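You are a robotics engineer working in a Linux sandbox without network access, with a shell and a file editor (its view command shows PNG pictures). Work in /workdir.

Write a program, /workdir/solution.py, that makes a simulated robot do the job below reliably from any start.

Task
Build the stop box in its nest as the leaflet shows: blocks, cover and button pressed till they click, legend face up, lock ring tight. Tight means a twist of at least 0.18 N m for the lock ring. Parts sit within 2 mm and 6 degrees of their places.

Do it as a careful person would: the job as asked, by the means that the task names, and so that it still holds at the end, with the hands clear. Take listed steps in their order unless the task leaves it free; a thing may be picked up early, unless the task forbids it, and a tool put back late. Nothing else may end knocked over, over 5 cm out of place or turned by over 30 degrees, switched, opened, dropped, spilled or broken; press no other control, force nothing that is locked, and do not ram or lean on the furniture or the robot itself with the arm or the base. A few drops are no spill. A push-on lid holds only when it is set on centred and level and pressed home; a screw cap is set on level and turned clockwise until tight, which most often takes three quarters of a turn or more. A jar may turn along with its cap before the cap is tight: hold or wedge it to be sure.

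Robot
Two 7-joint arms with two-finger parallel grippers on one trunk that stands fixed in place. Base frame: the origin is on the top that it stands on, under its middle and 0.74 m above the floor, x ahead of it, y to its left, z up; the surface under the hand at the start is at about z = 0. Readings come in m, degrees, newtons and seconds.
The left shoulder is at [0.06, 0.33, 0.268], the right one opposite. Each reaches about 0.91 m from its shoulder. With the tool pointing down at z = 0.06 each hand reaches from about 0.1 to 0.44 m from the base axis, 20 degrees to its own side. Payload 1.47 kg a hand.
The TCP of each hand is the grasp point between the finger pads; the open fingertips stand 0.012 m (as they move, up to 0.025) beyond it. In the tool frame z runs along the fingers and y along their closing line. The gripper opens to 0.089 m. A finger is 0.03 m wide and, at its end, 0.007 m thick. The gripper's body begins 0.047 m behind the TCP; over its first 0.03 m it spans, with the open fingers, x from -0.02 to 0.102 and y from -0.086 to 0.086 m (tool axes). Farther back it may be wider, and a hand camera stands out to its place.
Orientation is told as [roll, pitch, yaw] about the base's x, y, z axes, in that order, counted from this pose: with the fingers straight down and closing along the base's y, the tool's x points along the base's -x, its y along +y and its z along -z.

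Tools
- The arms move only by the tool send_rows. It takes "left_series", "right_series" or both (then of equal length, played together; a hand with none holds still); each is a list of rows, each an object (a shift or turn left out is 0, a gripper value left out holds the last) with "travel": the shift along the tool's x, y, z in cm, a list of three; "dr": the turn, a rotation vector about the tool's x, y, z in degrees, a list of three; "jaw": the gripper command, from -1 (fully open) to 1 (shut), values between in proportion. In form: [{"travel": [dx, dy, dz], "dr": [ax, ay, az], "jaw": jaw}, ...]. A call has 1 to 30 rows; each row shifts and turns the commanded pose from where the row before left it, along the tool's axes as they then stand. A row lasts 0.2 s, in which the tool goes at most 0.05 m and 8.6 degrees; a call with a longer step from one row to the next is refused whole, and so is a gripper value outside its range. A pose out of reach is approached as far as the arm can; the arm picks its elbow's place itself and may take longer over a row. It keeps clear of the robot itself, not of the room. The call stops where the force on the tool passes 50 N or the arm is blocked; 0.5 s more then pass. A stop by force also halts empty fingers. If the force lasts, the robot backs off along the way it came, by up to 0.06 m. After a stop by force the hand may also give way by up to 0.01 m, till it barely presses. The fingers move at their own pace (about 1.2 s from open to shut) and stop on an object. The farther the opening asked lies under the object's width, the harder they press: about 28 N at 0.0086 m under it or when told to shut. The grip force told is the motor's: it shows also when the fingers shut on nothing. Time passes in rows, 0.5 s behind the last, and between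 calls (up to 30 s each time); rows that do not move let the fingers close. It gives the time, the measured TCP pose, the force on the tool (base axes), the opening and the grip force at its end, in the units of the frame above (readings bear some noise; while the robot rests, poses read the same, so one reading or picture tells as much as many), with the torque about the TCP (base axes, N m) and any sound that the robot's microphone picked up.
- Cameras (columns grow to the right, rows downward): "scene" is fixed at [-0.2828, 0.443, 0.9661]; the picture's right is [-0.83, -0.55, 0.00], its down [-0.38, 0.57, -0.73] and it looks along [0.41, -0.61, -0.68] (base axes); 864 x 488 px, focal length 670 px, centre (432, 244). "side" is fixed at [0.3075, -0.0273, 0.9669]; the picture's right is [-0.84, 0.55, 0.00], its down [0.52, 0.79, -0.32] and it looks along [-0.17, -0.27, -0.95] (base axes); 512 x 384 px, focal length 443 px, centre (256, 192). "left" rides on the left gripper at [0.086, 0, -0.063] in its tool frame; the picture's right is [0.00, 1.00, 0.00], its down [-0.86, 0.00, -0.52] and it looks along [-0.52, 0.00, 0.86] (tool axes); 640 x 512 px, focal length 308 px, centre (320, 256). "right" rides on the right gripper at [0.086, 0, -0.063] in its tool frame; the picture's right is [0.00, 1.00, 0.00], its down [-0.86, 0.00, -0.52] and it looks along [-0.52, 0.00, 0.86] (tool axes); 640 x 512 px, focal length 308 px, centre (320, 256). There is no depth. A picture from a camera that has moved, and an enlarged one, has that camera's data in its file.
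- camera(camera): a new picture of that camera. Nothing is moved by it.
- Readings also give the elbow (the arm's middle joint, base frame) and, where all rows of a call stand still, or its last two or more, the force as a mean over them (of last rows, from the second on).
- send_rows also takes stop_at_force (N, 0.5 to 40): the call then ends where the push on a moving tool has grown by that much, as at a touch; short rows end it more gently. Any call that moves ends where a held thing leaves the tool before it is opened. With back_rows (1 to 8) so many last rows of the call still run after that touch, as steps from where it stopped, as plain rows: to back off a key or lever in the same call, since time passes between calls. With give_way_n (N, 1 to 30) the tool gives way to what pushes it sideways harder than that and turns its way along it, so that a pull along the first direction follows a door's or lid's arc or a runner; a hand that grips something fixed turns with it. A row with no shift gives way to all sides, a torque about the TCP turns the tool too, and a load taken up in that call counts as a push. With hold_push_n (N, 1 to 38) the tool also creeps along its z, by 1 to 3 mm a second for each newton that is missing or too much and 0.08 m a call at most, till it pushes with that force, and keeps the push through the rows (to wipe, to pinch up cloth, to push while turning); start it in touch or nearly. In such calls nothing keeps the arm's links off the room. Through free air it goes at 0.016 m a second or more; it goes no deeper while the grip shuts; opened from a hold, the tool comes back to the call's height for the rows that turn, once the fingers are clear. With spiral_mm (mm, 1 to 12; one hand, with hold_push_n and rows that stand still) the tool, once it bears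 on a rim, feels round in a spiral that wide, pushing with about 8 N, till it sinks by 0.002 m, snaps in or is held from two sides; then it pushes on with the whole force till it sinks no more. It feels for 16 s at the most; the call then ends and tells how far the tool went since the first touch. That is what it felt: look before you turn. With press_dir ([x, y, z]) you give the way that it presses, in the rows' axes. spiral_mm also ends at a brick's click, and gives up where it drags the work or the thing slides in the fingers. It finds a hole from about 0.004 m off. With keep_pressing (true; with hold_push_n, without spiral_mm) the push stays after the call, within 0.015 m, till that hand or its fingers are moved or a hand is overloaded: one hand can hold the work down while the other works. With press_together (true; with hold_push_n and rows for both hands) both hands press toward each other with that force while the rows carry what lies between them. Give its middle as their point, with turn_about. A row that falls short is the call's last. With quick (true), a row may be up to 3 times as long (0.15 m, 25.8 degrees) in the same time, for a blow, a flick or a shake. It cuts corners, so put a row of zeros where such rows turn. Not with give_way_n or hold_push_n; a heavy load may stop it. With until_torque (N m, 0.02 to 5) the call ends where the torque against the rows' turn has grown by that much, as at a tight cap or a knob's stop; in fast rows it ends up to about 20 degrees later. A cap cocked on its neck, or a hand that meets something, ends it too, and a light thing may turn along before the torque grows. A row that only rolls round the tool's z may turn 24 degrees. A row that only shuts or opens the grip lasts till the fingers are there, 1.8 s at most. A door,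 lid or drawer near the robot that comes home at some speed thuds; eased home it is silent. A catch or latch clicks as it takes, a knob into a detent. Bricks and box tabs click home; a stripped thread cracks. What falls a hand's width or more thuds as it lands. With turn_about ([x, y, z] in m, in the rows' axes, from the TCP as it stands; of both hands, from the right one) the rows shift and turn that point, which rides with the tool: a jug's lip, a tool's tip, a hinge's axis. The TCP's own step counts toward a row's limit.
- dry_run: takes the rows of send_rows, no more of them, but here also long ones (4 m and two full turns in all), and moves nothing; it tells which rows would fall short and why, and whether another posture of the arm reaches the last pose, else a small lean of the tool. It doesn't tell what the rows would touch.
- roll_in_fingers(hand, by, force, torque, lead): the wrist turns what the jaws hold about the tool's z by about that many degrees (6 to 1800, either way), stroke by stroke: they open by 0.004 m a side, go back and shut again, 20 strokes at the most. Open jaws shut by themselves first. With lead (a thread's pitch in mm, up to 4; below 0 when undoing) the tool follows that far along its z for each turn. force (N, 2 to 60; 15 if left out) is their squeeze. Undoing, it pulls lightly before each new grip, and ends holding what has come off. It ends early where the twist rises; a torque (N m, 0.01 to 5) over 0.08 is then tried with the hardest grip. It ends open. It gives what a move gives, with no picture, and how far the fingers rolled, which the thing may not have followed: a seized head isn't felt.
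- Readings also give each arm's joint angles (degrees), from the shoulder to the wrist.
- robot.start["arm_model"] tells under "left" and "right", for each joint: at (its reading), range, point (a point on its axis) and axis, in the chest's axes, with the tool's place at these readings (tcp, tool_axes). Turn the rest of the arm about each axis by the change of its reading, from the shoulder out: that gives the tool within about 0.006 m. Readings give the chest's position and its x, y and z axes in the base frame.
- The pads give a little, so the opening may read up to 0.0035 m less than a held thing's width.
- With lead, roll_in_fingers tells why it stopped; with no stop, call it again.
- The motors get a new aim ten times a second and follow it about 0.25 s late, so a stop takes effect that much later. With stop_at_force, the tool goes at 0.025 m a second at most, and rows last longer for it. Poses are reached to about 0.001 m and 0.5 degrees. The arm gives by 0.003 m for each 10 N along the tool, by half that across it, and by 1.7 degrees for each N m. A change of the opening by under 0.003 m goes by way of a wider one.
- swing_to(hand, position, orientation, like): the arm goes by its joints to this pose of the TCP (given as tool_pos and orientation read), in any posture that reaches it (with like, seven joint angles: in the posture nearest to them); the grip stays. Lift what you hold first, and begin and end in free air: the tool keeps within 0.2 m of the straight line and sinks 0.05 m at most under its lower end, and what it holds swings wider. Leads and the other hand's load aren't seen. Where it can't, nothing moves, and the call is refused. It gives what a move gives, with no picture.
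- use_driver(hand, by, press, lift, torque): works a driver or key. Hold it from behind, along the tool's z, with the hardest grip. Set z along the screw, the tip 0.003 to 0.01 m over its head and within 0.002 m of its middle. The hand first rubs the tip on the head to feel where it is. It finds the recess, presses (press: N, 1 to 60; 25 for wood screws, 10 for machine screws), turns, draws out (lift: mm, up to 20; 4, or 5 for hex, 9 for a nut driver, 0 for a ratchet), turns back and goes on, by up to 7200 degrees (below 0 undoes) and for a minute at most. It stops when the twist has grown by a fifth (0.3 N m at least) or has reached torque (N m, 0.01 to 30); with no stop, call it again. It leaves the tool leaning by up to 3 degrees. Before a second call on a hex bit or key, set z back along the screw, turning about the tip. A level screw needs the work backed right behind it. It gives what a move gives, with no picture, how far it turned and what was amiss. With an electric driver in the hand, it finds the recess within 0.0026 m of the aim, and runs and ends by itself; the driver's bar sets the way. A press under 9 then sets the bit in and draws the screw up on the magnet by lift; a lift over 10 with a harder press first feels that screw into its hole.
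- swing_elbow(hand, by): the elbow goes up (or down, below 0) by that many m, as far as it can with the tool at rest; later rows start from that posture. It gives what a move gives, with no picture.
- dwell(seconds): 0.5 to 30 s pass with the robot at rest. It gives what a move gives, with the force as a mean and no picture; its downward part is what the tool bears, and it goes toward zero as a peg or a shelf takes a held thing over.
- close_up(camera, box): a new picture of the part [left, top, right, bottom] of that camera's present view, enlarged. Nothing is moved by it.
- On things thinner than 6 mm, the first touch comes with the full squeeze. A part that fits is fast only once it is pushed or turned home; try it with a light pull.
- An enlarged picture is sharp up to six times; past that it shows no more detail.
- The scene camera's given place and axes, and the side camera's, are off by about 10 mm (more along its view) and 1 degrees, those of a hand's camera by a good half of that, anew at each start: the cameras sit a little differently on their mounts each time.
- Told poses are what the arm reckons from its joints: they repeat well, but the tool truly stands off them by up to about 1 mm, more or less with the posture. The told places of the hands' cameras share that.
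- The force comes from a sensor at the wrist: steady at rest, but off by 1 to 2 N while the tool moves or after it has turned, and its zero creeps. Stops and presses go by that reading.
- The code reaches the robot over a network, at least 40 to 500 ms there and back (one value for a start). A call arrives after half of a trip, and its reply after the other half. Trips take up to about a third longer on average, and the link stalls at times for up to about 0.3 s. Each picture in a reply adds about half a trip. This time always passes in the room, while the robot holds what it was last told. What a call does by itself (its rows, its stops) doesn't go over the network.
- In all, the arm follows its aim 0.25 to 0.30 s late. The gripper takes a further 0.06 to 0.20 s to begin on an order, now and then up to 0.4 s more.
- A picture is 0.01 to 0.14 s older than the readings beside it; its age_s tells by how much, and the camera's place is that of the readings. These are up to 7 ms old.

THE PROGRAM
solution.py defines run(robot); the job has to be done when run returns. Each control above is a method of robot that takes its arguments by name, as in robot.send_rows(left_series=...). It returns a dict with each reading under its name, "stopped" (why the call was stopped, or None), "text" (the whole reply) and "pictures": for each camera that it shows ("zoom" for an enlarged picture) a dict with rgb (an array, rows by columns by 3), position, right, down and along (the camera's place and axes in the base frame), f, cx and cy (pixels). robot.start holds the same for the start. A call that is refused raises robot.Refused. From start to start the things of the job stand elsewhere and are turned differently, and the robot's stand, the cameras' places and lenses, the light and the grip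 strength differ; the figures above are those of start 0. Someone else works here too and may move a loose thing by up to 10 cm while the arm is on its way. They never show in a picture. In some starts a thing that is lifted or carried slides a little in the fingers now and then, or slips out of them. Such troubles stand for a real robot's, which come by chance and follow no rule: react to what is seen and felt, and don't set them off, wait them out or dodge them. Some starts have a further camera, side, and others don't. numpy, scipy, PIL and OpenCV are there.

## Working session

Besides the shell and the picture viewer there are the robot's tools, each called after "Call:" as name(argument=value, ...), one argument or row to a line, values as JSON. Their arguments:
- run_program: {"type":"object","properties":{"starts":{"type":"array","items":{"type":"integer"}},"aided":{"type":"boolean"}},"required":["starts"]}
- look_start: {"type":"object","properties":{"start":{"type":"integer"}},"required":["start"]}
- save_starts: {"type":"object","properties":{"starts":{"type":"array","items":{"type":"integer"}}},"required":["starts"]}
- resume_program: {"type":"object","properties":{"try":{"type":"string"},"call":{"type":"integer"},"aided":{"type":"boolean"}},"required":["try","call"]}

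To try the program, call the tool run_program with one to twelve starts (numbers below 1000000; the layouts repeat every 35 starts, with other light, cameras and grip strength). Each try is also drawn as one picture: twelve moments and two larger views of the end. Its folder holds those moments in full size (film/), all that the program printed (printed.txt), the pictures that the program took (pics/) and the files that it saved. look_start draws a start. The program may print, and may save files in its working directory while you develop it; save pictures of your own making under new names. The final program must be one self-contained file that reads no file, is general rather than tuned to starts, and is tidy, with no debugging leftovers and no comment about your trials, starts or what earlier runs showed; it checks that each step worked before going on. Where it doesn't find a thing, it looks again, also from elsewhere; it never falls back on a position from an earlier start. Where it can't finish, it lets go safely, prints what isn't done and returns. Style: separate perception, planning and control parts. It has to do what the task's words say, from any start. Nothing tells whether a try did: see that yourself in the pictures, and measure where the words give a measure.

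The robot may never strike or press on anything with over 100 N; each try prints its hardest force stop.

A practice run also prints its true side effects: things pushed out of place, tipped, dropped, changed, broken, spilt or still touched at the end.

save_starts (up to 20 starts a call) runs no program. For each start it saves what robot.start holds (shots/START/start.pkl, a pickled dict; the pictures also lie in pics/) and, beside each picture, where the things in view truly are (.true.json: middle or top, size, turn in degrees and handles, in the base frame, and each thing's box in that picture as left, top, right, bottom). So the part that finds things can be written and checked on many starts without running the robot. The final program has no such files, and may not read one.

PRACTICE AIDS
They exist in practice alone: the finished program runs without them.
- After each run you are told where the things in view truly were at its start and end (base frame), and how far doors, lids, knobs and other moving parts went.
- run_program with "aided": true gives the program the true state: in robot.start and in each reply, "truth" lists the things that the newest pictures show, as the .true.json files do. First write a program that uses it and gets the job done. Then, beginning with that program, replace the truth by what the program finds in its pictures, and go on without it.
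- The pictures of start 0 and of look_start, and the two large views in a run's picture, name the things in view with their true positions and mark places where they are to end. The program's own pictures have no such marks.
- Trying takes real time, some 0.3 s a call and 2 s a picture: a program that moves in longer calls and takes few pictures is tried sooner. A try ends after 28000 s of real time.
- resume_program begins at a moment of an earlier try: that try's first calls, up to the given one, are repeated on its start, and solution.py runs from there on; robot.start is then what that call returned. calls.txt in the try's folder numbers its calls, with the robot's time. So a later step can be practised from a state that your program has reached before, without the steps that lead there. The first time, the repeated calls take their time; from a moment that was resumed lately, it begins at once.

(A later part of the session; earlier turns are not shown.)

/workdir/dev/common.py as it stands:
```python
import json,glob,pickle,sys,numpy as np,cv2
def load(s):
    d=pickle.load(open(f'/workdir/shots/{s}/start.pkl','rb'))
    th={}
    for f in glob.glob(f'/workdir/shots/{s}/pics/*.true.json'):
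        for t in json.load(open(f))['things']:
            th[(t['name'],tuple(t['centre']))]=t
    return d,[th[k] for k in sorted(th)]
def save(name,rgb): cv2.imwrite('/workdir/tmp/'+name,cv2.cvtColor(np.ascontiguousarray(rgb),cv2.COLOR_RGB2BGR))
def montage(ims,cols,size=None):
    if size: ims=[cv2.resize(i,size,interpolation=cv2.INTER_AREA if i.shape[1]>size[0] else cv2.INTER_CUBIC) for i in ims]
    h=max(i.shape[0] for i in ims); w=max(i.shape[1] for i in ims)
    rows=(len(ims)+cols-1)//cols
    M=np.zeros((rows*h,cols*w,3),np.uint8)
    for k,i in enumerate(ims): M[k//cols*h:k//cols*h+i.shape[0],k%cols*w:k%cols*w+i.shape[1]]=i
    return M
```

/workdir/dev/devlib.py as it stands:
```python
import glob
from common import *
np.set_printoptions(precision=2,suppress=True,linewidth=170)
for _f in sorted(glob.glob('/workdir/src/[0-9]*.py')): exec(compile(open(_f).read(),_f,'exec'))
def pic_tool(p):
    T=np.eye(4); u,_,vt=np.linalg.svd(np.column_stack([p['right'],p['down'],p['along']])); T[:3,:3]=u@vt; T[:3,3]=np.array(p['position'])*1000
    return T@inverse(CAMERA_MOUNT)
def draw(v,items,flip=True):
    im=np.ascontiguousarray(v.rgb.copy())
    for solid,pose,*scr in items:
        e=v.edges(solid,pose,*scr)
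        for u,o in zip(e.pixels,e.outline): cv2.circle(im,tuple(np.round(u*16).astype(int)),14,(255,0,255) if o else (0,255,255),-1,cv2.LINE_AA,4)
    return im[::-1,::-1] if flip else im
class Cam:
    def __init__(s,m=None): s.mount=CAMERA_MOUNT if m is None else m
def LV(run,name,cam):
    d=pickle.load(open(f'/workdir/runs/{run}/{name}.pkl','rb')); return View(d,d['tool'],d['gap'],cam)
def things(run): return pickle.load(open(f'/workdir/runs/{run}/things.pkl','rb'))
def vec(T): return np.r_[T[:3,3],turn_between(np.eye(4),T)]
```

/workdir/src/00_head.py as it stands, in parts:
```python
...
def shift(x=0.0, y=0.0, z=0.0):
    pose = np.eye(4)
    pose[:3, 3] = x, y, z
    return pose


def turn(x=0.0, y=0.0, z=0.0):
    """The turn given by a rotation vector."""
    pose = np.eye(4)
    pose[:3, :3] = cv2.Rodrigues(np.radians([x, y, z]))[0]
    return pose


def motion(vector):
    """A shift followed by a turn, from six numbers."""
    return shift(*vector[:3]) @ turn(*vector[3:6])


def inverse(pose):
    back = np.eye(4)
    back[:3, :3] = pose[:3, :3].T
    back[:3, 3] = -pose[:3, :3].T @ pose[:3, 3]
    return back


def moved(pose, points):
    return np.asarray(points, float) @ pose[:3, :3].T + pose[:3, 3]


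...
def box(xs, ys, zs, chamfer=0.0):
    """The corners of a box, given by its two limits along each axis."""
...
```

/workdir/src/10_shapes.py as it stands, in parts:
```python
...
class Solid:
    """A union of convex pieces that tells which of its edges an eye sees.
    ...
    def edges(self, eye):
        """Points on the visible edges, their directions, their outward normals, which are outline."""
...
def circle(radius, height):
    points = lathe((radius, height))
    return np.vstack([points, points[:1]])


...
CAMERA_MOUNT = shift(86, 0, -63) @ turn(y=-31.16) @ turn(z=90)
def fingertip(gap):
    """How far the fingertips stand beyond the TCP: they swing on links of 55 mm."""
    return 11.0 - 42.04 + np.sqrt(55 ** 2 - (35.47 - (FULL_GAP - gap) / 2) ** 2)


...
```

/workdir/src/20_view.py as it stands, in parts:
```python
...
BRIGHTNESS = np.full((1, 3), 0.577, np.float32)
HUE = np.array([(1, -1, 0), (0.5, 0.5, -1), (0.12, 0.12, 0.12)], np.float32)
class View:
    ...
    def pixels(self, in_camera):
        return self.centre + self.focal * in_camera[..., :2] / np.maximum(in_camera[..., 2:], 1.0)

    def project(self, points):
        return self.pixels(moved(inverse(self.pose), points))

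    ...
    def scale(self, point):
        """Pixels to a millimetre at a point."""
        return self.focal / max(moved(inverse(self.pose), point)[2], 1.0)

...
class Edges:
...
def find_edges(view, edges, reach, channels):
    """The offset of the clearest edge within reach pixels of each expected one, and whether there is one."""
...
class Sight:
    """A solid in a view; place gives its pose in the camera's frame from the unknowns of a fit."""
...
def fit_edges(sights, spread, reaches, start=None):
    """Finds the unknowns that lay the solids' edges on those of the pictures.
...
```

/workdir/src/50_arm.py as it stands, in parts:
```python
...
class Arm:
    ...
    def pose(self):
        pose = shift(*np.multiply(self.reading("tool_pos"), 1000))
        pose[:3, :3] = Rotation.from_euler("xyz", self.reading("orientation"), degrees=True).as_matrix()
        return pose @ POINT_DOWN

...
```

Call:
run_program(
  starts=[24,25,26,28,29,30,32,33,34],
  aided=true,
)

```text
start 24: the program ran to its end; ended at 48 s after 41 calls; force stops 0; side effects: none; picture: runs/024_start24/film.png
truly, at the start (base frame, m): cable gland middle [0.307, -0.228, 0.01], turned 163.0 degrees; legend plate middle [0.358, -0.06, 0.018], turned -90.0 degrees; stop box cover middle [0.407, -0.513, 0.031], turned -76.0 degrees; lock ring middle [0.394, -0.218, 0.005], turned 175.0 degrees; mushroom button middle [0.212, -0.249, 0.014], turned 91.0 degrees; red contact block middle [0.227, -0.079, 0.022], turned 54.0 degrees; green contact block middle [0.169, -0.112, 0.022], turned 36.0 degrees; red contact block middle [0.38, -0.134, 0.022], turned 45.0 degrees; worn brake disc middle [0.283, 0.09, 0.008], turned -80.0 degrees; joint cover middle [0.323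, 0.225, 0.083], turned -90.0 degrees; stop box base middle [0.333, -0.365, 0.021], turned -90.0 degrees; leaflet middle [0.595, -0.274, 0.133], turned -93.0 degrees
truly, at the end (base frame, m): cable gland middle [0.307, -0.228, 0.01], turned 163.0 degrees; legend plate middle [0.358, -0.06, 0.018], turned -90.0 degrees; stop box cover middle [0.407, -0.513, 0.031], turned -76.0 degrees; lock ring middle [0.394, -0.218, 0.005], turned 175.0 degrees; mushroom button middle [0.212, -0.249, 0.014], turned 91.0 degrees; red contact block middle [0.227, -0.079, 0.022], turned 54.0 degrees; green contact block middle [0.169, -0.112, 0.022], turned 36.0 degrees; red contact block middle [0.38, -0.134, 0.022], turned 45.0 degrees; stop box base middle [0.333, -0.365, 0.021], turned -90.0 degrees; leaflet middle [0.595, -0.274, 0.133], turned -93.0 degrees
swing failed right [ 333. -365.  140.] None

start 25: the program ran to its end; ended at 57 s after 41 calls; force stops 0; side effects: none; picture: runs/024_start25/film.png
truly, at the start (base frame, m): cable gland middle [0.457, -0.148, 0.01], turned -174.0 degrees; legend plate middle [0.358, -0.06, 0.018], turned -90.0 degrees; stop box cover middle [0.212, -0.294, 0.031], turned -63.0 degrees; lock ring middle [0.2, -0.566, 0.005], turned -22.0 degrees; mushroom button middle [0.381, -0.486, 0.014], turned -75.0 degrees; red contact block middle [0.252, -0.138, 0.022], turned 71.0 degrees; green contact block middle [0.408, -0.313, 0.022], turned -106.0 degrees; red contact block middle [0.303, -0.224, 0.022], turned 77.0 degrees; stop box base middle [0.333, -0.365, 0.021], turned -90.0 degrees; joint cover middle [0.323, 0.225, 0.083], turned -90.0 degrees; worn brake disc middle [0.283, 0.09, 0.008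], turned -80.0 degrees; safety goggles middle [0.518, -0.88, 0.257], turned -80.0 degrees; leaflet middle [0.603, -0.307, 0.133], turned -90.0 degrees; leaflet middle [0.622, 0.295, 0.133], turned -90.0 degrees
truly, at the end (base frame, m): cable gland middle [0.457, -0.148, 0.01], turned -174.0 degrees; legend plate middle [0.358, -0.06, 0.018], turned -90.0 degrees; stop box cover middle [0.212, -0.294, 0.031], turned -63.0 degrees; lock ring middle [0.2, -0.566, 0.005], turned -22.0 degrees; mushroom button middle [0.381, -0.486, 0.014], turned -75.0 degrees; red contact block middle [0.252, -0.138, 0.022], turned 71.0 degrees; green contact block middle [0.408, -0.313, 0.022], turned -106.0 degrees; red contact block middle [0.303, -0.224, 0.022], turned 77.0 degrees; stop box base middle [0.333, -0.365, 0.021], turned -90.0 degrees; leaflet middle [0.603, -0.307, 0.133], turned -90.0 degrees; joint cover middle [0.323, 0.225, 0.083], turned -90.0 degrees
swing failed right [ 333. -365.  140.] None

start 26: the program ran to its end; ended at 42 s after 41 calls; force stops 0; side effects: none; picture: runs/024_start26/film.png
truly, at the start (base frame, m): cable gland middle [0.211, -0.408, 0.01], turned -129.0 degrees; legend plate middle [0.358, -0.06, 0.018], turned -90.0 degrees; stop box cover middle [0.144, -0.527, 0.031], turned 31.0 degrees; lock ring middle [0.431, -0.455, 0.005], turned -128.0 degrees; mushroom button middle [0.331, -0.511, 0.014], turned 143.0 degrees; red contact block middle [0.372, -0.241, 0.022], turned -143.0 degrees; green contact block middle [0.198, -0.028, 0.022], turned 44.0 degrees; red contact block middle [0.223, 0.023, 0.022], turned -80.0 degrees; leaflet middle [0.606, -0.261, 0.133], turned -85.0 degrees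; joint cover middle [0.323, 0.225, 0.083], turned -90.0 degrees; worn brake disc middle [0.283, 0.09, 0.008], turned -80.0 degrees; leaflet middle [0.622, 0.295, 0.133], turned -90.0 degrees
truly, at the end (base frame, m): cable gland middle [0.211, -0.408, 0.01], turned -129.0 degrees; legend plate middle [0.358, -0.06, 0.018], turned -90.0 degrees; stop box cover middle [0.144, -0.527, 0.031], turned 31.0 degrees; lock ring middle [0.431, -0.455, 0.005], turned -128.0 degrees; mushroom button middle [0.331, -0.511, 0.014], turned 143.0 degrees; red contact block middle [0.372, -0.241, 0.022], turned -143.0 degrees; green contact block middle [0.198, -0.028, 0.022], turned 44.0 degrees; red contact block middle [0.223, 0.023, 0.022], turned -80.0 degrees; stop box base middle [0.333, -0.365, 0.021], turned -90.0 degrees; leaflet middle [0.606, -0.261, 0.133], turned -85.0 degrees; joint cover middle [0.323, 0.225, 0.083], turned -90.0 degrees
swing failed right [ 333. -365.  140.] None

start 28: the program ran to its end; ended at 45 s after 41 calls; force stops 0; side effects: none; picture: runs/024_start28/film.png
truly, at the start (base frame, m): cable gland middle [0.236, -0.295, 0.01], turned 114.0 degrees; legend plate middle [0.358, -0.06, 0.018], turned -90.0 degrees; stop box cover middle [0.317, -0.542, 0.031], turned -132.0 degrees; lock ring middle [0.475, -0.531, 0.005], turned -128.0 degrees; mushroom button middle [0.416, -0.452, 0.014], turned 77.0 degrees; red contact block middle [0.187, -0.281, 0.022], turned -172.0 degrees; green contact block middle [0.454, -0.228, 0.022], turned 75.0 degrees; red contact block middle [0.164, -0.213, 0.022], turned -88.0 degrees; leaflet middle [0.611, -0.247, 0.133], turned -96.0 degrees; stop box base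 middle [0.333, -0.365, 0.021], turned -90.0 degrees; worn brake disc middle [0.283, 0.09, 0.008], turned -80.0 degrees; safety goggles middle [0.518, -0.88, 0.257], turned -80.0 degrees; leaflet middle [0.622, 0.295, 0.133], turned -90.0 degrees
truly, at the end (base frame, m): cable gland middle [0.236, -0.295, 0.01], turned 114.0 degrees; legend plate middle [0.358, -0.06, 0.018], turned -90.0 degrees; stop box cover middle [0.317, -0.542, 0.031], turned -132.0 degrees; lock ring middle [0.475, -0.531, 0.005], turned -128.0 degrees; mushroom button middle [0.416, -0.452, 0.014], turned 77.0 degrees; red contact block middle [0.187, -0.281, 0.022], turned -172.0 degrees; green contact block middle [0.454, -0.228, 0.022], turned 75.0 degrees; red contact block middle [0.164, -0.213, 0.022], turned -88.0 degrees; stop box base middle [0.333, -0.365, 0.021], turned -90.0 degrees; leaflet middle [0.611, -0.247, 0.133], turned -96.0 degrees
swing failed right [ 333. -365.  140.] None

start 29: the program ran to its end; ended at 45 s after 41 calls; force stops 0; side effects: none; picture: runs/024_start29/film.png
truly, at the start (base frame, m): cable gland middle [0.324, -0.158, 0.01], turned 41.0 degrees; legend plate middle [0.358, -0.06, 0.018], turned -90.0 degrees; stop box cover middle [0.24, -0.252, 0.031], turned 94.0 degrees; lock ring middle [0.303, -0.556, 0.005], turned -167.0 degrees; mushroom button middle [0.208, -0.511, 0.014], turned -136.0 degrees; red contact block middle [0.403, -0.275, 0.022], turned -97.0 degrees; green contact block middle [0.139, -0.103, 0.022], turned 110.0 degrees; red contact block middle [0.398, -0.21, 0.022], turned 171.0 degrees; leaflet middle [0.577, -0.39, 0.133], turned -99.0 degrees; stop box base middle [0.333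, -0.365, 0.021], turned -90.0 degrees; leaflet middle [0.622, 0.295, 0.133], turned -90.0 degrees
truly, at the end (base frame, m): cable gland middle [0.324, -0.158, 0.01], turned 41.0 degrees; legend plate middle [0.358, -0.06, 0.018], turned -90.0 degrees; stop box cover middle [0.24, -0.252, 0.031], turned 94.0 degrees; lock ring middle [0.303, -0.556, 0.005], turned -167.0 degrees; mushroom button middle [0.208, -0.511, 0.014], turned -136.0 degrees; red contact block middle [0.403, -0.275, 0.022], turned -97.0 degrees; green contact block middle [0.139, -0.103, 0.022], turned 110.0 degrees; red contact block middle [0.398, -0.21, 0.022], turned 171.0 degrees; stop box base middle [0.333, -0.365, 0.021], turned -90.0 degrees; leaflet middle [0.577, -0.39, 0.133], turned -99.0 degrees
swing failed right [ 333. -365.  140.] None

start 30: the program ran to its end; ended at 58 s after 45 calls; force stops 0; side effects: none; picture: runs/024_start30/film.png
truly, at the start (base frame, m): cable gland middle [0.286, -0.21, 0.01], turned -60.0 degrees; legend plate middle [0.258, -0.06, 0.018], turned -90.0 degrees; stop box cover middle [0.188, -0.518, 0.031], turned -105.0 degrees; lock ring middle [0.329, -0.456, 0.005], turned -134.0 degrees; mushroom button middle [0.164, -0.247, 0.014], turned 138.0 degrees; red contact block middle [0.076, -0.161, 0.022], turned 153.0 degrees; green contact block middle [0.404, -0.089, 0.022], turned 158.0 degrees; red contact block middle [0.218, -0.149, 0.022], turned 54.0 degrees; leaflet middle [0.501, -0.393, 0.133], turned -97.0 degrees; leaflet middle [0.522, 0.295, 0.133], turned -90.0 degrees; worn brake disc middle [0.183, 0.09, 0.008], turned -80.0 degrees; stop box base middle [0.233, -0.365, 0.021], turned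 -90.0 degrees; joint cover middle [0.223, 0.225, 0.083], turned -90.0 degrees; safety goggles middle [0.418, -0.88, 0.257], turned -80.0 degrees
truly, at the end (base frame, m): cable gland middle [0.286, -0.21, 0.01], turned -60.0 degrees; legend plate middle [0.258, -0.06, 0.018], turned -90.0 degrees; stop box cover middle [0.188, -0.518, 0.031], turned -105.0 degrees; lock ring middle [0.329, -0.456, 0.005], turned -134.0 degrees; mushroom button middle [0.164, -0.247, 0.014], turned 138.0 degrees; red contact block middle [0.076, -0.161, 0.022], turned 153.0 degrees; green contact block middle [0.404, -0.089, 0.022], turned 158.0 degrees; red contact block middle [0.218, -0.149, 0.022], turned 54.0 degrees; stop box base middle [0.233, -0.365, 0.021], turned -90.0 degrees; leaflet middle [0.501, -0.393, 0.133], turned -97.0 degrees; joint cover middle [0.223, 0.225, 0.083], turned -90.0 degrees; leaflet middle [0.522, 0.295, 0.133], turned -90.0 degrees

start 32: the program ran to its end; ended at 45 s after 41 calls; force stops 0; side effects: none; picture: runs/024_start32/film.png
truly, at the start (base frame, m): cable gland middle [0.196, -0.306, 0.01], turned -58.0 degrees; legend plate middle [0.358, -0.06, 0.018], turned -90.0 degrees; stop box cover middle [0.233, -0.51, 0.031], turned 2.0 degrees; lock ring middle [0.266, -0.153, 0.005], turned 84.0 degrees; mushroom button middle [0.342, -0.254, 0.014], turned -108.0 degrees; red contact block middle [0.264, -0.055, 0.022], turned -65.0 degrees; green contact block middle [0.351, -0.12, 0.022], turned 45.0 degrees; red contact block middle [0.437, -0.392, 0.022], turned 29.0 degrees; stop box base middle [0.333, -0.365, 0.021], turned -90.0 degrees; leaflet middle [0.568, -0.201, 0.133], turned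 -90.0 degrees; worn brake disc middle [0.283, 0.09, 0.008], turned -80.0 degrees; joint cover middle [0.323, 0.225, 0.083], turned -90.0 degrees
truly, at the end (base frame, m): cable gland middle [0.196, -0.306, 0.01], turned -58.0 degrees; legend plate middle [0.358, -0.06, 0.018], turned -90.0 degrees; stop box cover middle [0.233, -0.51, 0.031], turned 2.0 degrees; lock ring middle [0.266, -0.153, 0.005], turned 84.0 degrees; mushroom button middle [0.342, -0.254, 0.014], turned -108.0 degrees; red contact block middle [0.264, -0.055, 0.022], turned -65.0 degrees; green contact block middle [0.351, -0.12, 0.022], turned 45.0 degrees; red contact block middle [0.437, -0.392, 0.022], turned 29.0 degrees; stop box base middle [0.333, -0.365, 0.021], turned -90.0 degrees; leaflet middle [0.568, -0.201, 0.133], turned -90.0 degrees; joint cover middle [0.323, 0.225, 0.083], turned -90.0 degrees
swing failed right [ 333. -365.  140.] None

start 33: the program ran to its end; ended at 44 s after 41 calls; force stops 0; side effects: none; picture: runs/024_start33/film.png
truly, at the start (base frame, m): cable gland middle [0.472, -0.423, 0.01], turned 76.0 degrees; legend plate middle [0.358, -0.06, 0.018], turned -90.0 degrees; stop box cover middle [0.373, -0.515, 0.031], turned -145.0 degrees; lock ring middle [0.196, -0.293, 0.005], turned -33.0 degrees; mushroom button middle [0.378, -0.276, 0.014], turned -73.0 degrees; red contact block middle [0.268, -0.275, 0.022], turned 135.0 degrees; green contact block middle [0.123, -0.239, 0.022], turned -2.0 degrees; red contact block middle [0.32, -0.123, 0.022], turned 33.0 degrees; worn brake disc middle [0.283, 0.09, 0.008], turned -80.0 degrees; joint cover middle [0.323, 0.225, 0.083], turned -90.0 degrees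; leaflet middle [0.622, -0.315, 0.133], turned -90.0 degrees; stop box base middle [0.333, -0.365, 0.021], turned -90.0 degrees; safety goggles middle [0.518, -0.88, 0.257], turned -80.0 degrees; leaflet middle [0.622, 0.295, 0.133], turned -90.0 degrees
truly, at the end (base frame, m): cable gland middle [0.472, -0.423, 0.01], turned 76.0 degrees; legend plate middle [0.358, -0.06, 0.018], turned -90.0 degrees; stop box cover middle [0.373, -0.515, 0.031], turned -145.0 degrees; lock ring middle [0.196, -0.293, 0.005], turned -33.0 degrees; mushroom button middle [0.378, -0.276, 0.014], turned -73.0 degrees; red contact block middle [0.268, -0.275, 0.022], turned 135.0 degrees; green contact block middle [0.123, -0.239, 0.022], turned -2.0 degrees; red contact block middle [0.32, -0.123, 0.022], turned 33.0 degrees; stop box base middle [0.333, -0.365, 0.021], turned -90.0 degrees; leaflet middle [0.622, -0.315, 0.133], turned -90.0 degrees; joint cover middle [0.323, 0.225, 0.083], turned -90.0 degrees
swing failed right [ 333. -365.  140.] None

start 34: the program ran to its end; ended at 55 s after 41 calls; force stops 0; side effects: none; picture: runs/024_start34/film.png
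truly, at the start (base frame, m): cable gland middle [0.181, -0.147, 0.01], turned -2.0 degrees; legend plate middle [0.358, -0.06, 0.018], turned -90.0 degrees; stop box cover middle [0.359, -0.221, 0.031], turned -141.0 degrees; lock ring middle [0.234, -0.507, 0.005], turned 79.0 degrees; mushroom button middle [0.412, -0.398, 0.014], turned -34.0 degrees; red contact block middle [0.268, -0.093, 0.022], turned -119.0 degrees; green contact block middle [0.183, -0.335, 0.022], turned 94.0 degrees; red contact block middle [0.471, -0.183, 0.022], turned -162.0 degrees; stop box base middle [0.333, -0.365, 0.021], turned -90.0 degrees; leaflet middle [0.616, -0.273, 0.133], turned -94.0 degrees; worn brake disc middle [0.283, 0.09, 0.008], turned -80.0 degrees; joint cover middle [0.323, 0.225, 0.083], turned -90.0 degrees
truly, at the end (base frame, m): cable gland middle [0.181, -0.147, 0.01], turned -2.0 degrees; legend plate middle [0.358, -0.06, 0.018], turned -90.0 degrees; stop box cover middle [0.359, -0.221, 0.031], turned -141.0 degrees; lock ring middle [0.234, -0.507, 0.005], turned 79.0 degrees; mushroom button middle [0.412, -0.398, 0.014], turned -34.0 degrees; red contact block middle [0.268, -0.093, 0.022], turned -119.0 degrees; green contact block middle [0.183, -0.335, 0.022], turned 94.0 degrees; red contact block middle [0.471, -0.183, 0.022], turned -162.0 degrees; stop box base middle [0.333, -0.365, 0.021], turned -90.0 degrees; leaflet middle [0.616, -0.273, 0.133], turned -94.0 degrees; joint cover middle [0.323, 0.225, 0.083], turned -90.0 degrees
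swing failed right [ 333. -365.  140.] None
```

```bash
cd /workdir/dev; cat >> devlib.py <<'EOF'
import os
RUN={int(p.split('start')[-1]):os.path.basename(p) for p in sorted(glob.glob('/workdir/runs/02[1-4]_start*'))}
def has(run,n): return os.path.exists(f'/workdir/runs/{run}/{n}.pkl')
def tpose(t): return shift(t['centre'][0]*1000,t['centre'][1]*1000,0)@turn(z=t['yaw'])
EOF
cat > c2.py <<'EOF'
from devlib import *
from multiprocessing import Pool
def plate(a): return Solid([box((-a,a),(-a,a),(0,6))],blanks=[box((-35,35),(-35,35),(6,36)),box((-40,40),(-40,40),(6,16))],spacing=3)
def one(s):
    run=RUN[s]; cam=Cam(); vs=[LV(run,'n%d'%k,cam) for k in range(5) if has(run,'n%d'%k)]
    B0=tpose([t for t in things(run) if 'box base' in t['name']][0])
    S=plate(55.7)
    M=lambda x:CAMERA_MOUNT@motion(x[:6]); Bf=lambda x:B0@motion([x[6],x[7],0,0,0,x[8]])@np.diag([1+x[9]/55.7,1+x[9]/55.7,1,1])
    x=np.zeros(10)
    for r in (12,10,8,6,4,3,2,1,.7,.5):
        cam.mount=M(x)
        ss=[Sight(v,S,lambda x,v=v:inverse(v.tool@M(x))@Bf(x),HUE) for v in vs]
        x,sh=fit_edges(ss,[5,5,5,1,1,1,2,2,2,1 if len(vs)==5 or has(run,'n4') else .01],[r],x)
    return s,x,np.round(sh,2)
if __name__=='__main__':
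    R=Pool(2).map(one,sorted(RUN))
    for r in R: print(*r)
    print(np.median([r[1] for r in R if has(RUN[r[0]],'n4')],axis=0))
EOF
time OMP_NUM_THREADS=1 python3 c2.py
```

```text
0 [-2.26  3.05 -0.46 -0.57 -0.04 -0.03  0.32  0.46 -0.26 -0.  ] [0.69 1.   1.   1.  ]
1 [ -1.44   1.24 -12.33  -0.01   0.16   0.16   0.02   0.68   0.22  -0.36] [0.72 0.98 0.85 0.72]
2 [ 3.91  3.42 -9.65  0.24  0.03 -0.27 -0.24 -0.73 -0.17 -0.62] [1.   0.94 0.98 0.94]
3 [ 0.76 -4.89 -9.31 -0.73 -0.06 -0.14  0.46  0.16 -0.43 -0.45] [0.92 0.74 0.95 0.95 0.85]
4 [-2.36  1.53  3.86 -0.29 -0.27  0.06 -0.04  0.28  0.31 -0.72] [0.98 0.96 0.96 0.94]
5 [ 1.1   3.33 12.07  0.62  0.02  0.07 -0.39  0.33  0.01 -0.46] [0.73 0.99 1.   0.94 0.86]
6 [-0.91  2.34 -1.36 -0.15 -0.11  0.09 -0.11 -0.3  -0.26 -0.43] [1.   0.98 0.92 1.  ]
7 [ 4.15  2.42  6.13 -0.16  0.51  0.01 -0.26 -1.23  0.28 -0.3 ] [0.97 0.97 1.   1.  ]
8 [ 3.77 -2.43  2.76  0.11  0.02 -0.56 -0.13 -0.09  0.37 -0.16] [0.84 0.98 0.98 0.99]
9 [ 4.53 -3.44  2.82 -0.04 -0.41 -0.52 -0.89 -0.22 -0.39 -0.56] [0.92 0.93 0.99 0.8 ]
10 [-2.58  5.56  5.38  0.18 -0.14  0.14 -0.51  0.47 -0.51 -0.3 ] [0.9  0.96 0.84 0.91 0.89]
11 [-1.06  0.19  1.26 -0.02  0.35  0.28  0.03 -0.03  0.16 -0.17] [1.   0.85 0.96 1.  ]
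12 [ 0.04 -0.31  9.87 -0.01 -0.18 -0.07 -0.11  0.75  0.13 -0.14] [0.94 0.99 0.85 1.  ]
13 [ 1.56 -5.61 -6.25 -0.08 -0.56 -0.25 -0.57  0.67 -0.04 -0.39] [0.89 0.79 0.83 0.78]
14 [-1.15 -4.85  5.87  0.11  0.59  0.94 -0.19 -0.05 -0.08  0.  ] [0.87 0.96 0.97 0.96]
15 [-0.78 -5.72  5.89 -0.11  0.33  0.05 -0.38  0.26 -0.27 -0.66] [0.93 0.89 0.97 0.94 0.97]
16 [-0.95  1.87 14.81 -0.05  0.48  0.35 -0.13  0.05 -0.07 -0.53] [0.99 0.97 0.97 0.99 0.95]
17 [-2.64  2.08  2.2  -0.26 -0.04  0.05 -0.05  0.02 -0.62 -0.24] [0.99 0.84 1.   1.  ]
18 [ 1.09 -1.86  2.87  0.47 -0.04  0.05 -0.31  0.64 -0.29 -0.7 ] [0.83 1.   0.97 0.92]
19 [ 6.32 -5.41 -3.74 -0.73 -0.04 -0.44 -0.16  0.59  0.22 -0.53] [0.83 0.92 0.97 0.9 ]
20 [-2.96  9.14 -4.29 -0.24 -0.92 -0.41 -1.26 -0.72  0.12 -0.07] [0.74 0.99 0.97 0.99]
21 [ 1.3   4.68  1.45  0.35 -0.01 -0.   -0.69  0.46 -0.03 -0.93] [0.99 0.95 0.99 0.96]
22 [-2.13 -3.26 -5.81  0.14 -0.27 -0.22 -0.58  0.42 -0.71 -0.01] [0.69 0.95 0.87 0.7 ]
23 [ -5.72  -1.01 -12.6   -0.92  -0.39   0.39  -0.43   0.59   0.22  -0.3 ] [0.9  0.93 0.98 0.78]
24 [ 3.92 -5.96 -8.64  0.31 -0.24 -0.45 -0.1  -0.2   0.74 -0.43] [0.94 0.98 0.97 0.82]
25 [ 2.94 -6.31 -4.38 -0.59  0.06 -0.17 -0.23  0.27  0.5  -0.3 ] [0.91 0.93 0.99 0.94]
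26 [ -0.7  -10.73   1.72  -0.65  -0.04   0.23  -0.13   0.54  -0.23  -0.46] [0.78 0.98 0.98 0.93]
27 [ 1.72  1.36  3.11 -0.18  0.14  0.01 -0.31 -0.03  0.    0.  ] [1.   0.95 0.94 1.  ]
28 [-1.4  -0.05 -0.18 -0.21 -0.13 -0.05  0.01  0.02 -0.36  0.12] [1.   0.87 1.   0.99]
29 [-2.65  4.3   4.59  0.07 -0.79 -0.23 -0.13 -0.32 -0.01 -0.3 ] [1.   0.9  0.94 0.98]
30 [ 0.13  2.58  5.89  0.07  0.55 -0.03 -0.68 -0.65  0.41  0.33] [0.84 0.65 0.5  0.96 0.87]
31 [ 1.84  2.08 -0.31  0.55 -0.08 -0.29  0.63 -0.36 -0.35 -0.  ] [1.   0.98 1.   1.  ]
32 [ 0.52  0.71 -0.45 -0.39  0.26  0.06 -0.05 -0.08 -0.22 -0.21] [1.   0.94 0.91 1.  ]
33 [ 4.29  3.24 -1.79  0.15  0.16 -0.14  0.51 -0.13 -0.23 -0.3 ] [1.   0.91 0.99 1.  ]
34 [-0.23 -8.9   7.39 -1.16 -0.2  -0.22 -0.55  0.43 -0.08  0.14] [0.95 0.93 0.9  1.  ]
[ 0.04  0.19  1.45 -0.05 -0.04 -0.03 -0.16  0.16 -0.04 -0.3 ]
real	0m9.072s
user	0m14.679s
sys	0m0.383s
```

```bash
cd /workdir/dev; cat > c3.py <<'EOF'
from devlib import *
from multiprocessing import Pool
from c2 import plate
def one(s):
    run=RUN[s]; cam=Cam(); vs=[LV(run,'n%d'%k,cam) for k in range(5) if has(run,'n%d'%k)]
    B0=tpose([t for t in things(run) if 'box base' in t['name']][0])
    S=plate(55.4)
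    M=lambda x:CAMERA_MOUNT@motion(x[:6]); Bf=lambda x:B0@motion([x[6],x[7],0,0,0,x[8]])
    x=np.zeros(9)
    for r in (12,10,8,6,4,3,2,1,.7,.5):
        cam.mount=M(x)
        ss=[Sight(v,S,lambda x,v=v:inverse(v.tool@M(x))@Bf(x),HUE) for v in vs]
        x,sh=fit_edges(ss,[5,5,8,1,1,1,2,2,.02],[r],x)
    return s,x
if __name__=='__main__':
    R=dict(Pool(2).map(one,sorted(RUN))); pickle.dump(R,open('bundle.pkl','wb'))
    ims=[]
    for n in ('right_open','right_mid','right_shut'):
        v=LV(RUN[17],n,Cam(CAMERA_MOUNT@motion(R[17][:6]))); print(v.gap,v.focal)
        im=np.clip((v.rgb/255.)**.55*255,0,255).astype(np.uint8); im=cv2.resize(im,None,fx=1.5,fy=1.5,interpolation=cv2.INTER_CUBIC)
        tip=fingertip(v.gap)+1
        for sg in (1,-1):
          for p in box((-15,15),(v.gap/2,v.gap/2+7),(tip-16,tip)):
            u=(v.project(moved(v.tool,p*(1,sg,1)))+.5)*1.5-.5; cv2.circle(im,tuple(np.round(u).astype(int)),2,(255,0,0) if p[0]>0 else (0,0,255),-1)
        ims.append(im)
    save('o.png',montage(ims,2))
EOF
time OMP_NUM_THREADS=1 python3 c3.py
```

```text
88.3 502.9
44.5 751.0
0.0 876.1
real	0m7.947s
user	0m13.288s
sys	0m0.301s
```

View /workdir/tmp/o.png

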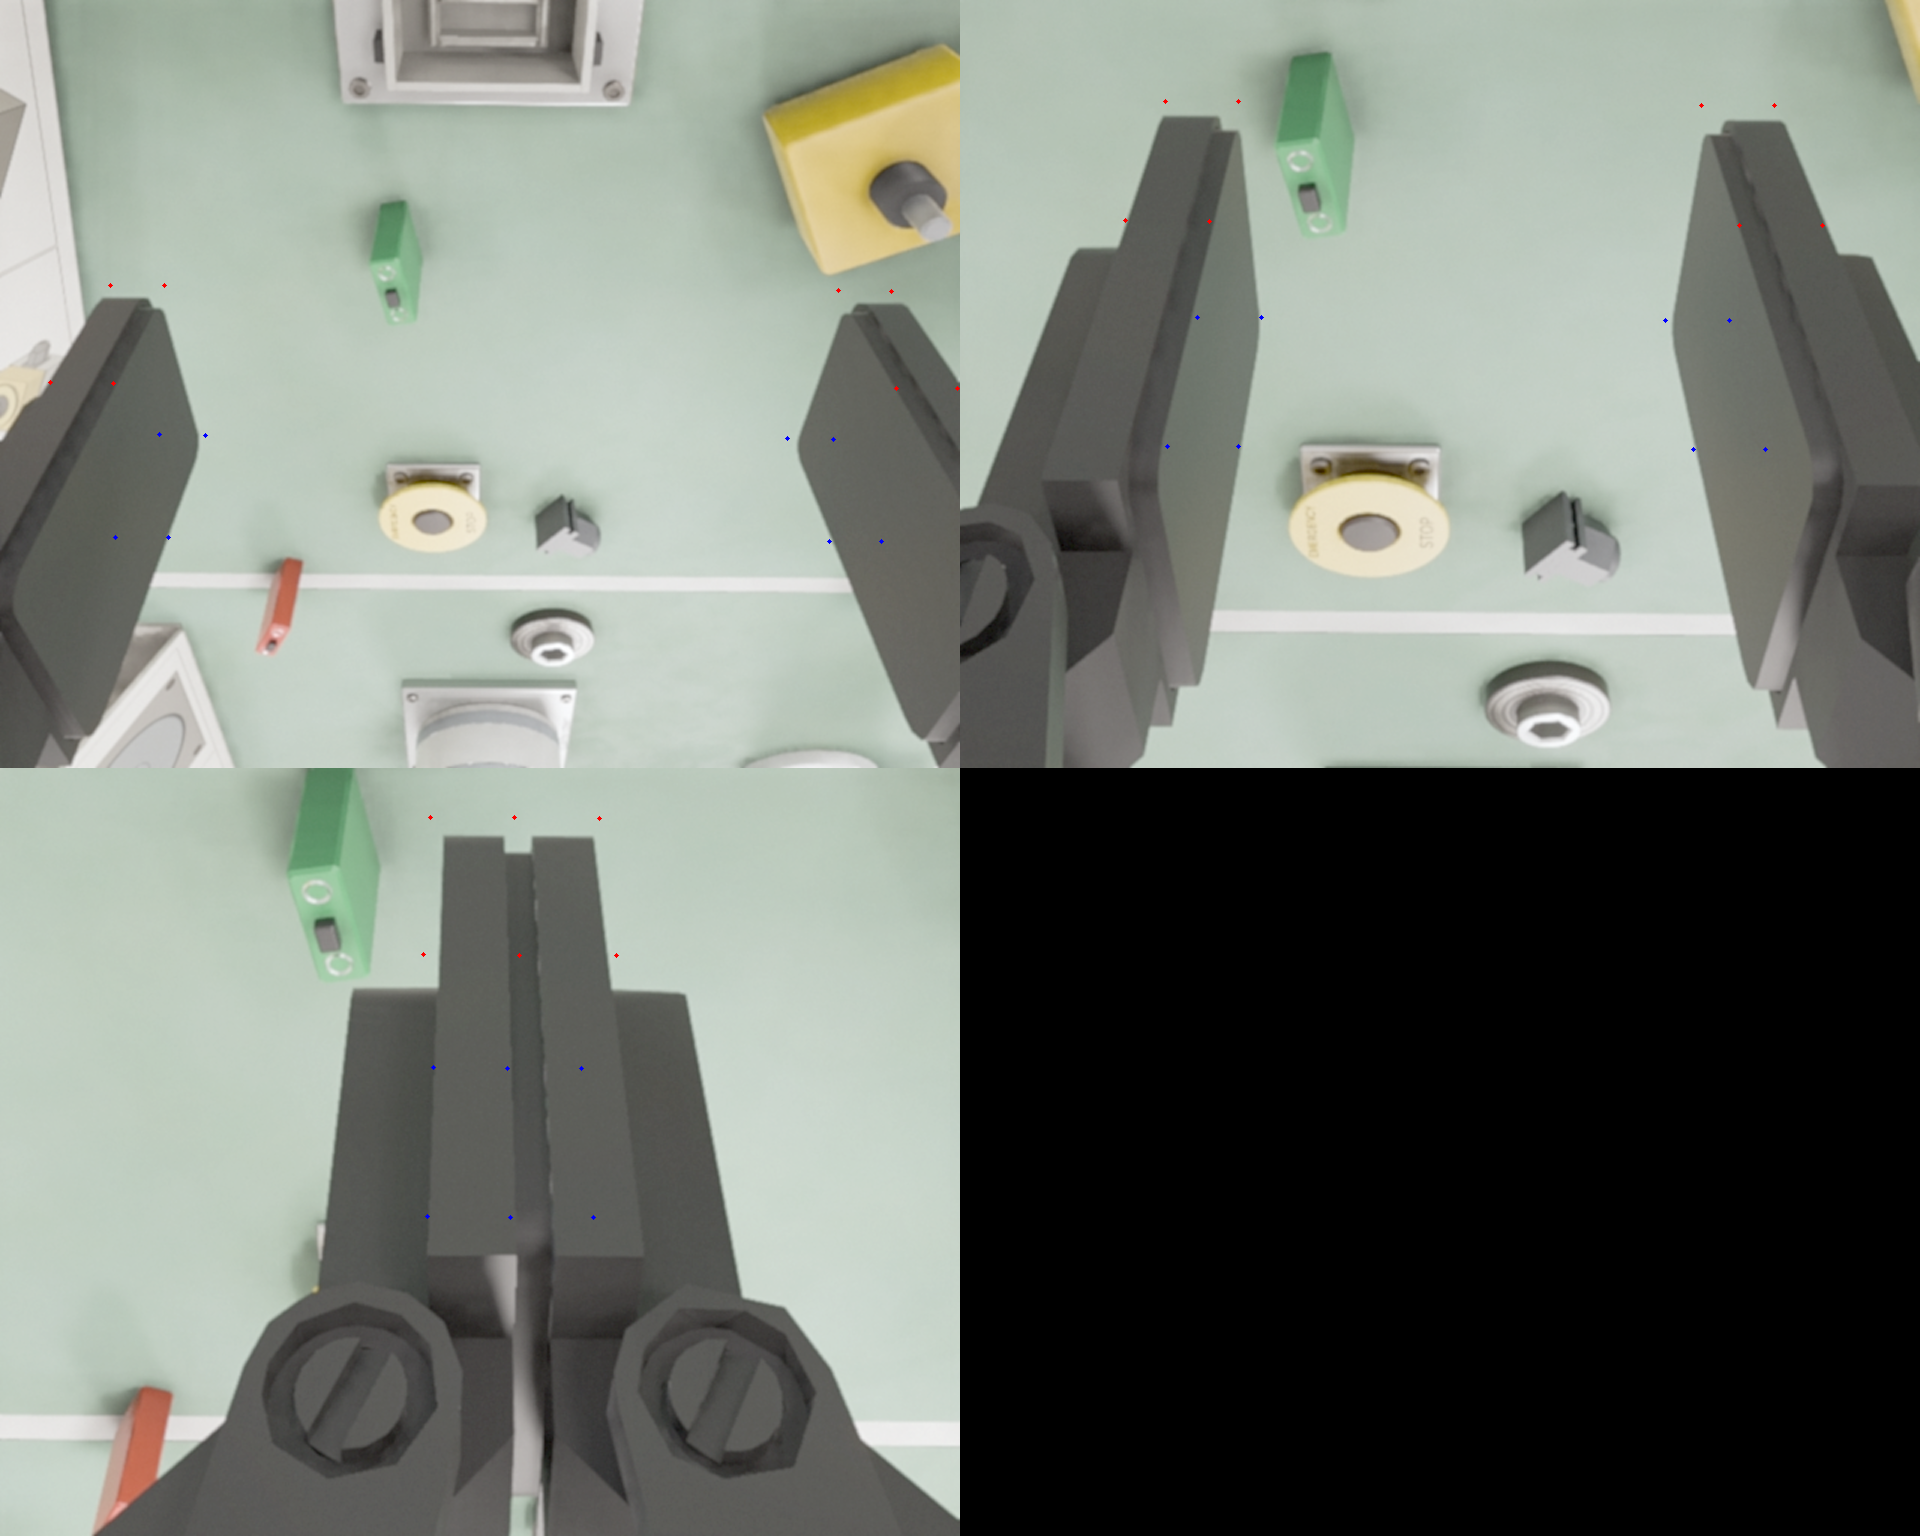

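```bash
cd /workdir/dev; cat > dims.py <<'EOF'
from devlib import *
from scipy.spatial import cKDTree
def fit_dims(make,d0,dspread,cases,reaches,verbose=True):
    """cases: dict(x0,spread,update(x),items=[(view,key,place,channels,screens)]); make(dims,key)->Solid"""
    d=np.array(d0,float); xs=[np.array(c['x0'],float) for c in cases]; nd=len(d)
    for reach in reaches:
        cache={}
        def solids(key):
            if key not in cache:
                S=make(d,key); P=[make(d+.02*np.eye(nd)[i],key).samples for i in range(nd)]
                cache[key]=S,[(cKDTree(p[:,:3]),p) for p in P]
            return cache[key]
        H=np.diag(1/np.array(dspread,float)**2); g=-(d-d0)/np.array(dspread,float)**2; back=[]; allm=[]
        for c,x in zip(cases,xs):
            if 'update' in c: c['update'](x)
            A,B,r=[],[],[]
            for v,key,place,ch,scr in c['items']:
                S,P=solids(key); T=place(x); pose=v.pose@T
                e=c.get('edges',lambda v,S,pose,scr:v.edges(S,pose,scr))(v,S,pose,scr)
                if len(e.points)<8: continue
                sc=v.scale(moved(pose,S.middle)); off,found=find_edges(v,e,reach*sc,ch)
                f=lambda T,p:((v.pixels(moved(T,p))-e.pixels)*e.normals).sum(1)/sc
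                m=off/sc; tol=max(reach/3,.1); w=found/np.sqrt(1+(m/tol)**2)/tol*.3
                A.append(np.array([f(place(x+1e-3*u),e.points)/1e-3 for u in np.eye(len(x))]).T*w[:,None])
                D=np.array([f(T,p[t.query(e.points)[1],:3])/.02 for t,p in P]).T; D[np.abs(D)>3]=0
                B.append(D*w[:,None]); r.append(m*w); allm.append(np.where(found,m,9))
            A,B,r=np.vstack(A),np.vstack(B),np.concatenate(r); W=1/np.array(c['spread'],float)**2
            Ai=np.linalg.inv(A.T@A+np.diag(W)); ga=A.T@r-W*(x-c.get('prior',0)); AB=A.T@B
            H+=B.T@B-AB.T@Ai@AB; g+=B.T@r-AB.T@Ai@ga; back.append((Ai,ga,AB))
        dd=np.linalg.solve(H,g); d+=dd
        for x,(Ai,ga,AB) in zip(xs,back): x+=Ai@(ga-AB@dd)
        m=np.abs(np.concatenate(allm))
        if verbose: print(reach,d,'median miss %.3f within .2: %.2f'%(np.median(m),np.mean(m<.2)))
    if verbose: print('sigma',np.sqrt(np.diag(np.linalg.inv(H))))
    for c,x in zip(cases,xs):
        if 'update' in c: c['update'](x)
    return d,xs
EOF
cat > c4.py <<'EOF'
from dims import *
R=pickle.load(open('bundle.pkl','rb'))
def make(d,gap):
    a1,t1,b,dl,a2,t2,s2,tz,slope,p=d
    tip=fingertip(gap)+tz+slope*(gap-44)/44; i=gap/2
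    one=[box((-a1,a1),(i+p,i+t1),(tip-45,tip)),box((-b,b),(i+1e-3,i+p),(tip-45,tip-dl)),box((-a2,a2),(i+t1-1,i+t2),(tip-50,tip-s2))]
    bl=[box((-22,22),(i-.5,i+30),(tip-90,tip-38))]
    return Solid(one+[q*(1,-1,1) for q in one],blanks=bl+[q*(1,-1,1) for q in bl],spacing=1)
NONE=Solid([],blanks=[box((0,1),(0,1),(-900,-899))])
def outline(v,S,pose,scr):
    v.fingers=NONE; e=v.edges(S,pose); o=e.outline
    return Edges(e.points[o],e.pixels[o],e.normals[o],e.outline[o],1)
if __name__=='__main__':
  cases=[]
  for s in sorted(RUN):
    if not has(RUN[s],'right_mid'): continue
    cam=Cam(); vs=[LV(RUN[s],n,cam) for n in ('right_open','right_mid','right_shut')]
    def update(x,cam=cam): cam.mount=CAMERA_MOUNT@motion(x)
    cases.append(dict(s=s,x0=R[s][:6],prior=R[s][:6],spread=[1,1,1,.4,.4,.4],update=update,edges=outline,items=[(v,v.gap,lambda x:inverse(CAMERA_MOUNT@motion(x)),BRIGHTNESS,()) for v in vs]))
  d,xs=fit_dims(make,[15,6.3,14,1,12,15,17,-1,0,1.2],[2]*10,cases,[2,1.5,1,.7,.5,.4,.3,.3])
  D=np.array([x-c['prior'] for x,c in zip(xs,cases)]); print(D.mean(0),D.std(0))
  E=np.array([vec(CAMERA_MOUNT@motion(c['prior'])@inverse(CAMERA_MOUNT@motion(x))) for x,c in zip(xs,cases)]); 
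  P=np.array([moved(CAMERA_MOUNT@motion(c['prior'])@inverse(CAMERA_MOUNT@motion(x)),(0,0,80))-(0,0,80) for x,c in zip(xs,cases)])
  print('tool frame',E.mean(0),E.std(0),'at nest',P.mean(0),P.std(0)); print('mean mount',np.mean(xs,0))
  pickle.dump((d,{c['s']:x for c,x in zip(cases,xs)}),open('fingers.pkl','wb'))
  ims=[]
  for v,key,*_ in cases[14]['items']:
    im=np.ascontiguousarray(np.clip((v.rgb/255.)**.55*255,0,255).astype(np.uint8))
    for u in outline(v,make(d,key),v.tool,()).pixels: cv2.circle(im,tuple(np.round(u*16).astype(int)),14,(255,0,0),-1,cv2.LINE_AA,4)
    ims.append(im)
  save('o.png',montage(ims,3))
EOF
time python3 c4.py
```

```text
2 [16.66  6.25 13.9  -1.04 12.28 13.5  15.27 -2.46  0.13  0.95] median miss 0.420 within .2: 0.29
1.5 [16.83  6.28 13.82 -1.34 11.88 12.53 14.41 -2.8   0.24  1.09] median miss 0.211 within .2: 0.48
1 [16.94  6.26 13.88 -1.59 11.21 12.56 13.32 -3.12  0.31  1.12] median miss 0.110 within .2: 0.67
0.7 [17.01  6.24 13.93 -1.77 10.98 12.58 12.73 -3.31  0.33  1.14] median miss 0.085 within .2: 0.74
0.5 [17.06  6.21 13.98 -1.91 10.93 12.58 12.42 -3.42  0.32  1.15] median miss 0.074 within .2: 0.77
0.4 [17.08  6.18 14.05 -2.02 10.92 12.57 12.21 -3.5   0.31  1.15] median miss 0.068 within .2: 0.78
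0.3 [17.09  6.14 14.16 -2.12 10.9  12.56 12.1  -3.56  0.29  1.13] median miss 0.064 within .2: 0.79
0.3 [17.1   6.09 14.28 -2.23 10.85 12.56 11.94 -3.66  0.28  1.12] median miss 0.060 within .2: 0.80
sigma [0.03 0.02 0.04 0.05 0.08 0.02 0.14 0.2  0.03 0.02]
[-0.16  0.52  0.34  0.01  0.04 -0.  ] [0.63 0.88 0.92 0.09 0.18 0.2 ]
tool frame [ 0.62  0.07 -0.03  0.03 -0.01  0.02] [1.26 0.44 0.45 0.18 0.09 0.2 ] at nest [ 0.62  0.03 -0.03] [1.35 0.24 0.45]
mean mount [ 0.19  0.03  0.58 -0.12 -0.01 -0.11]
real	0m41.292s
user	0m41.065s
sys	0m0.356s
```

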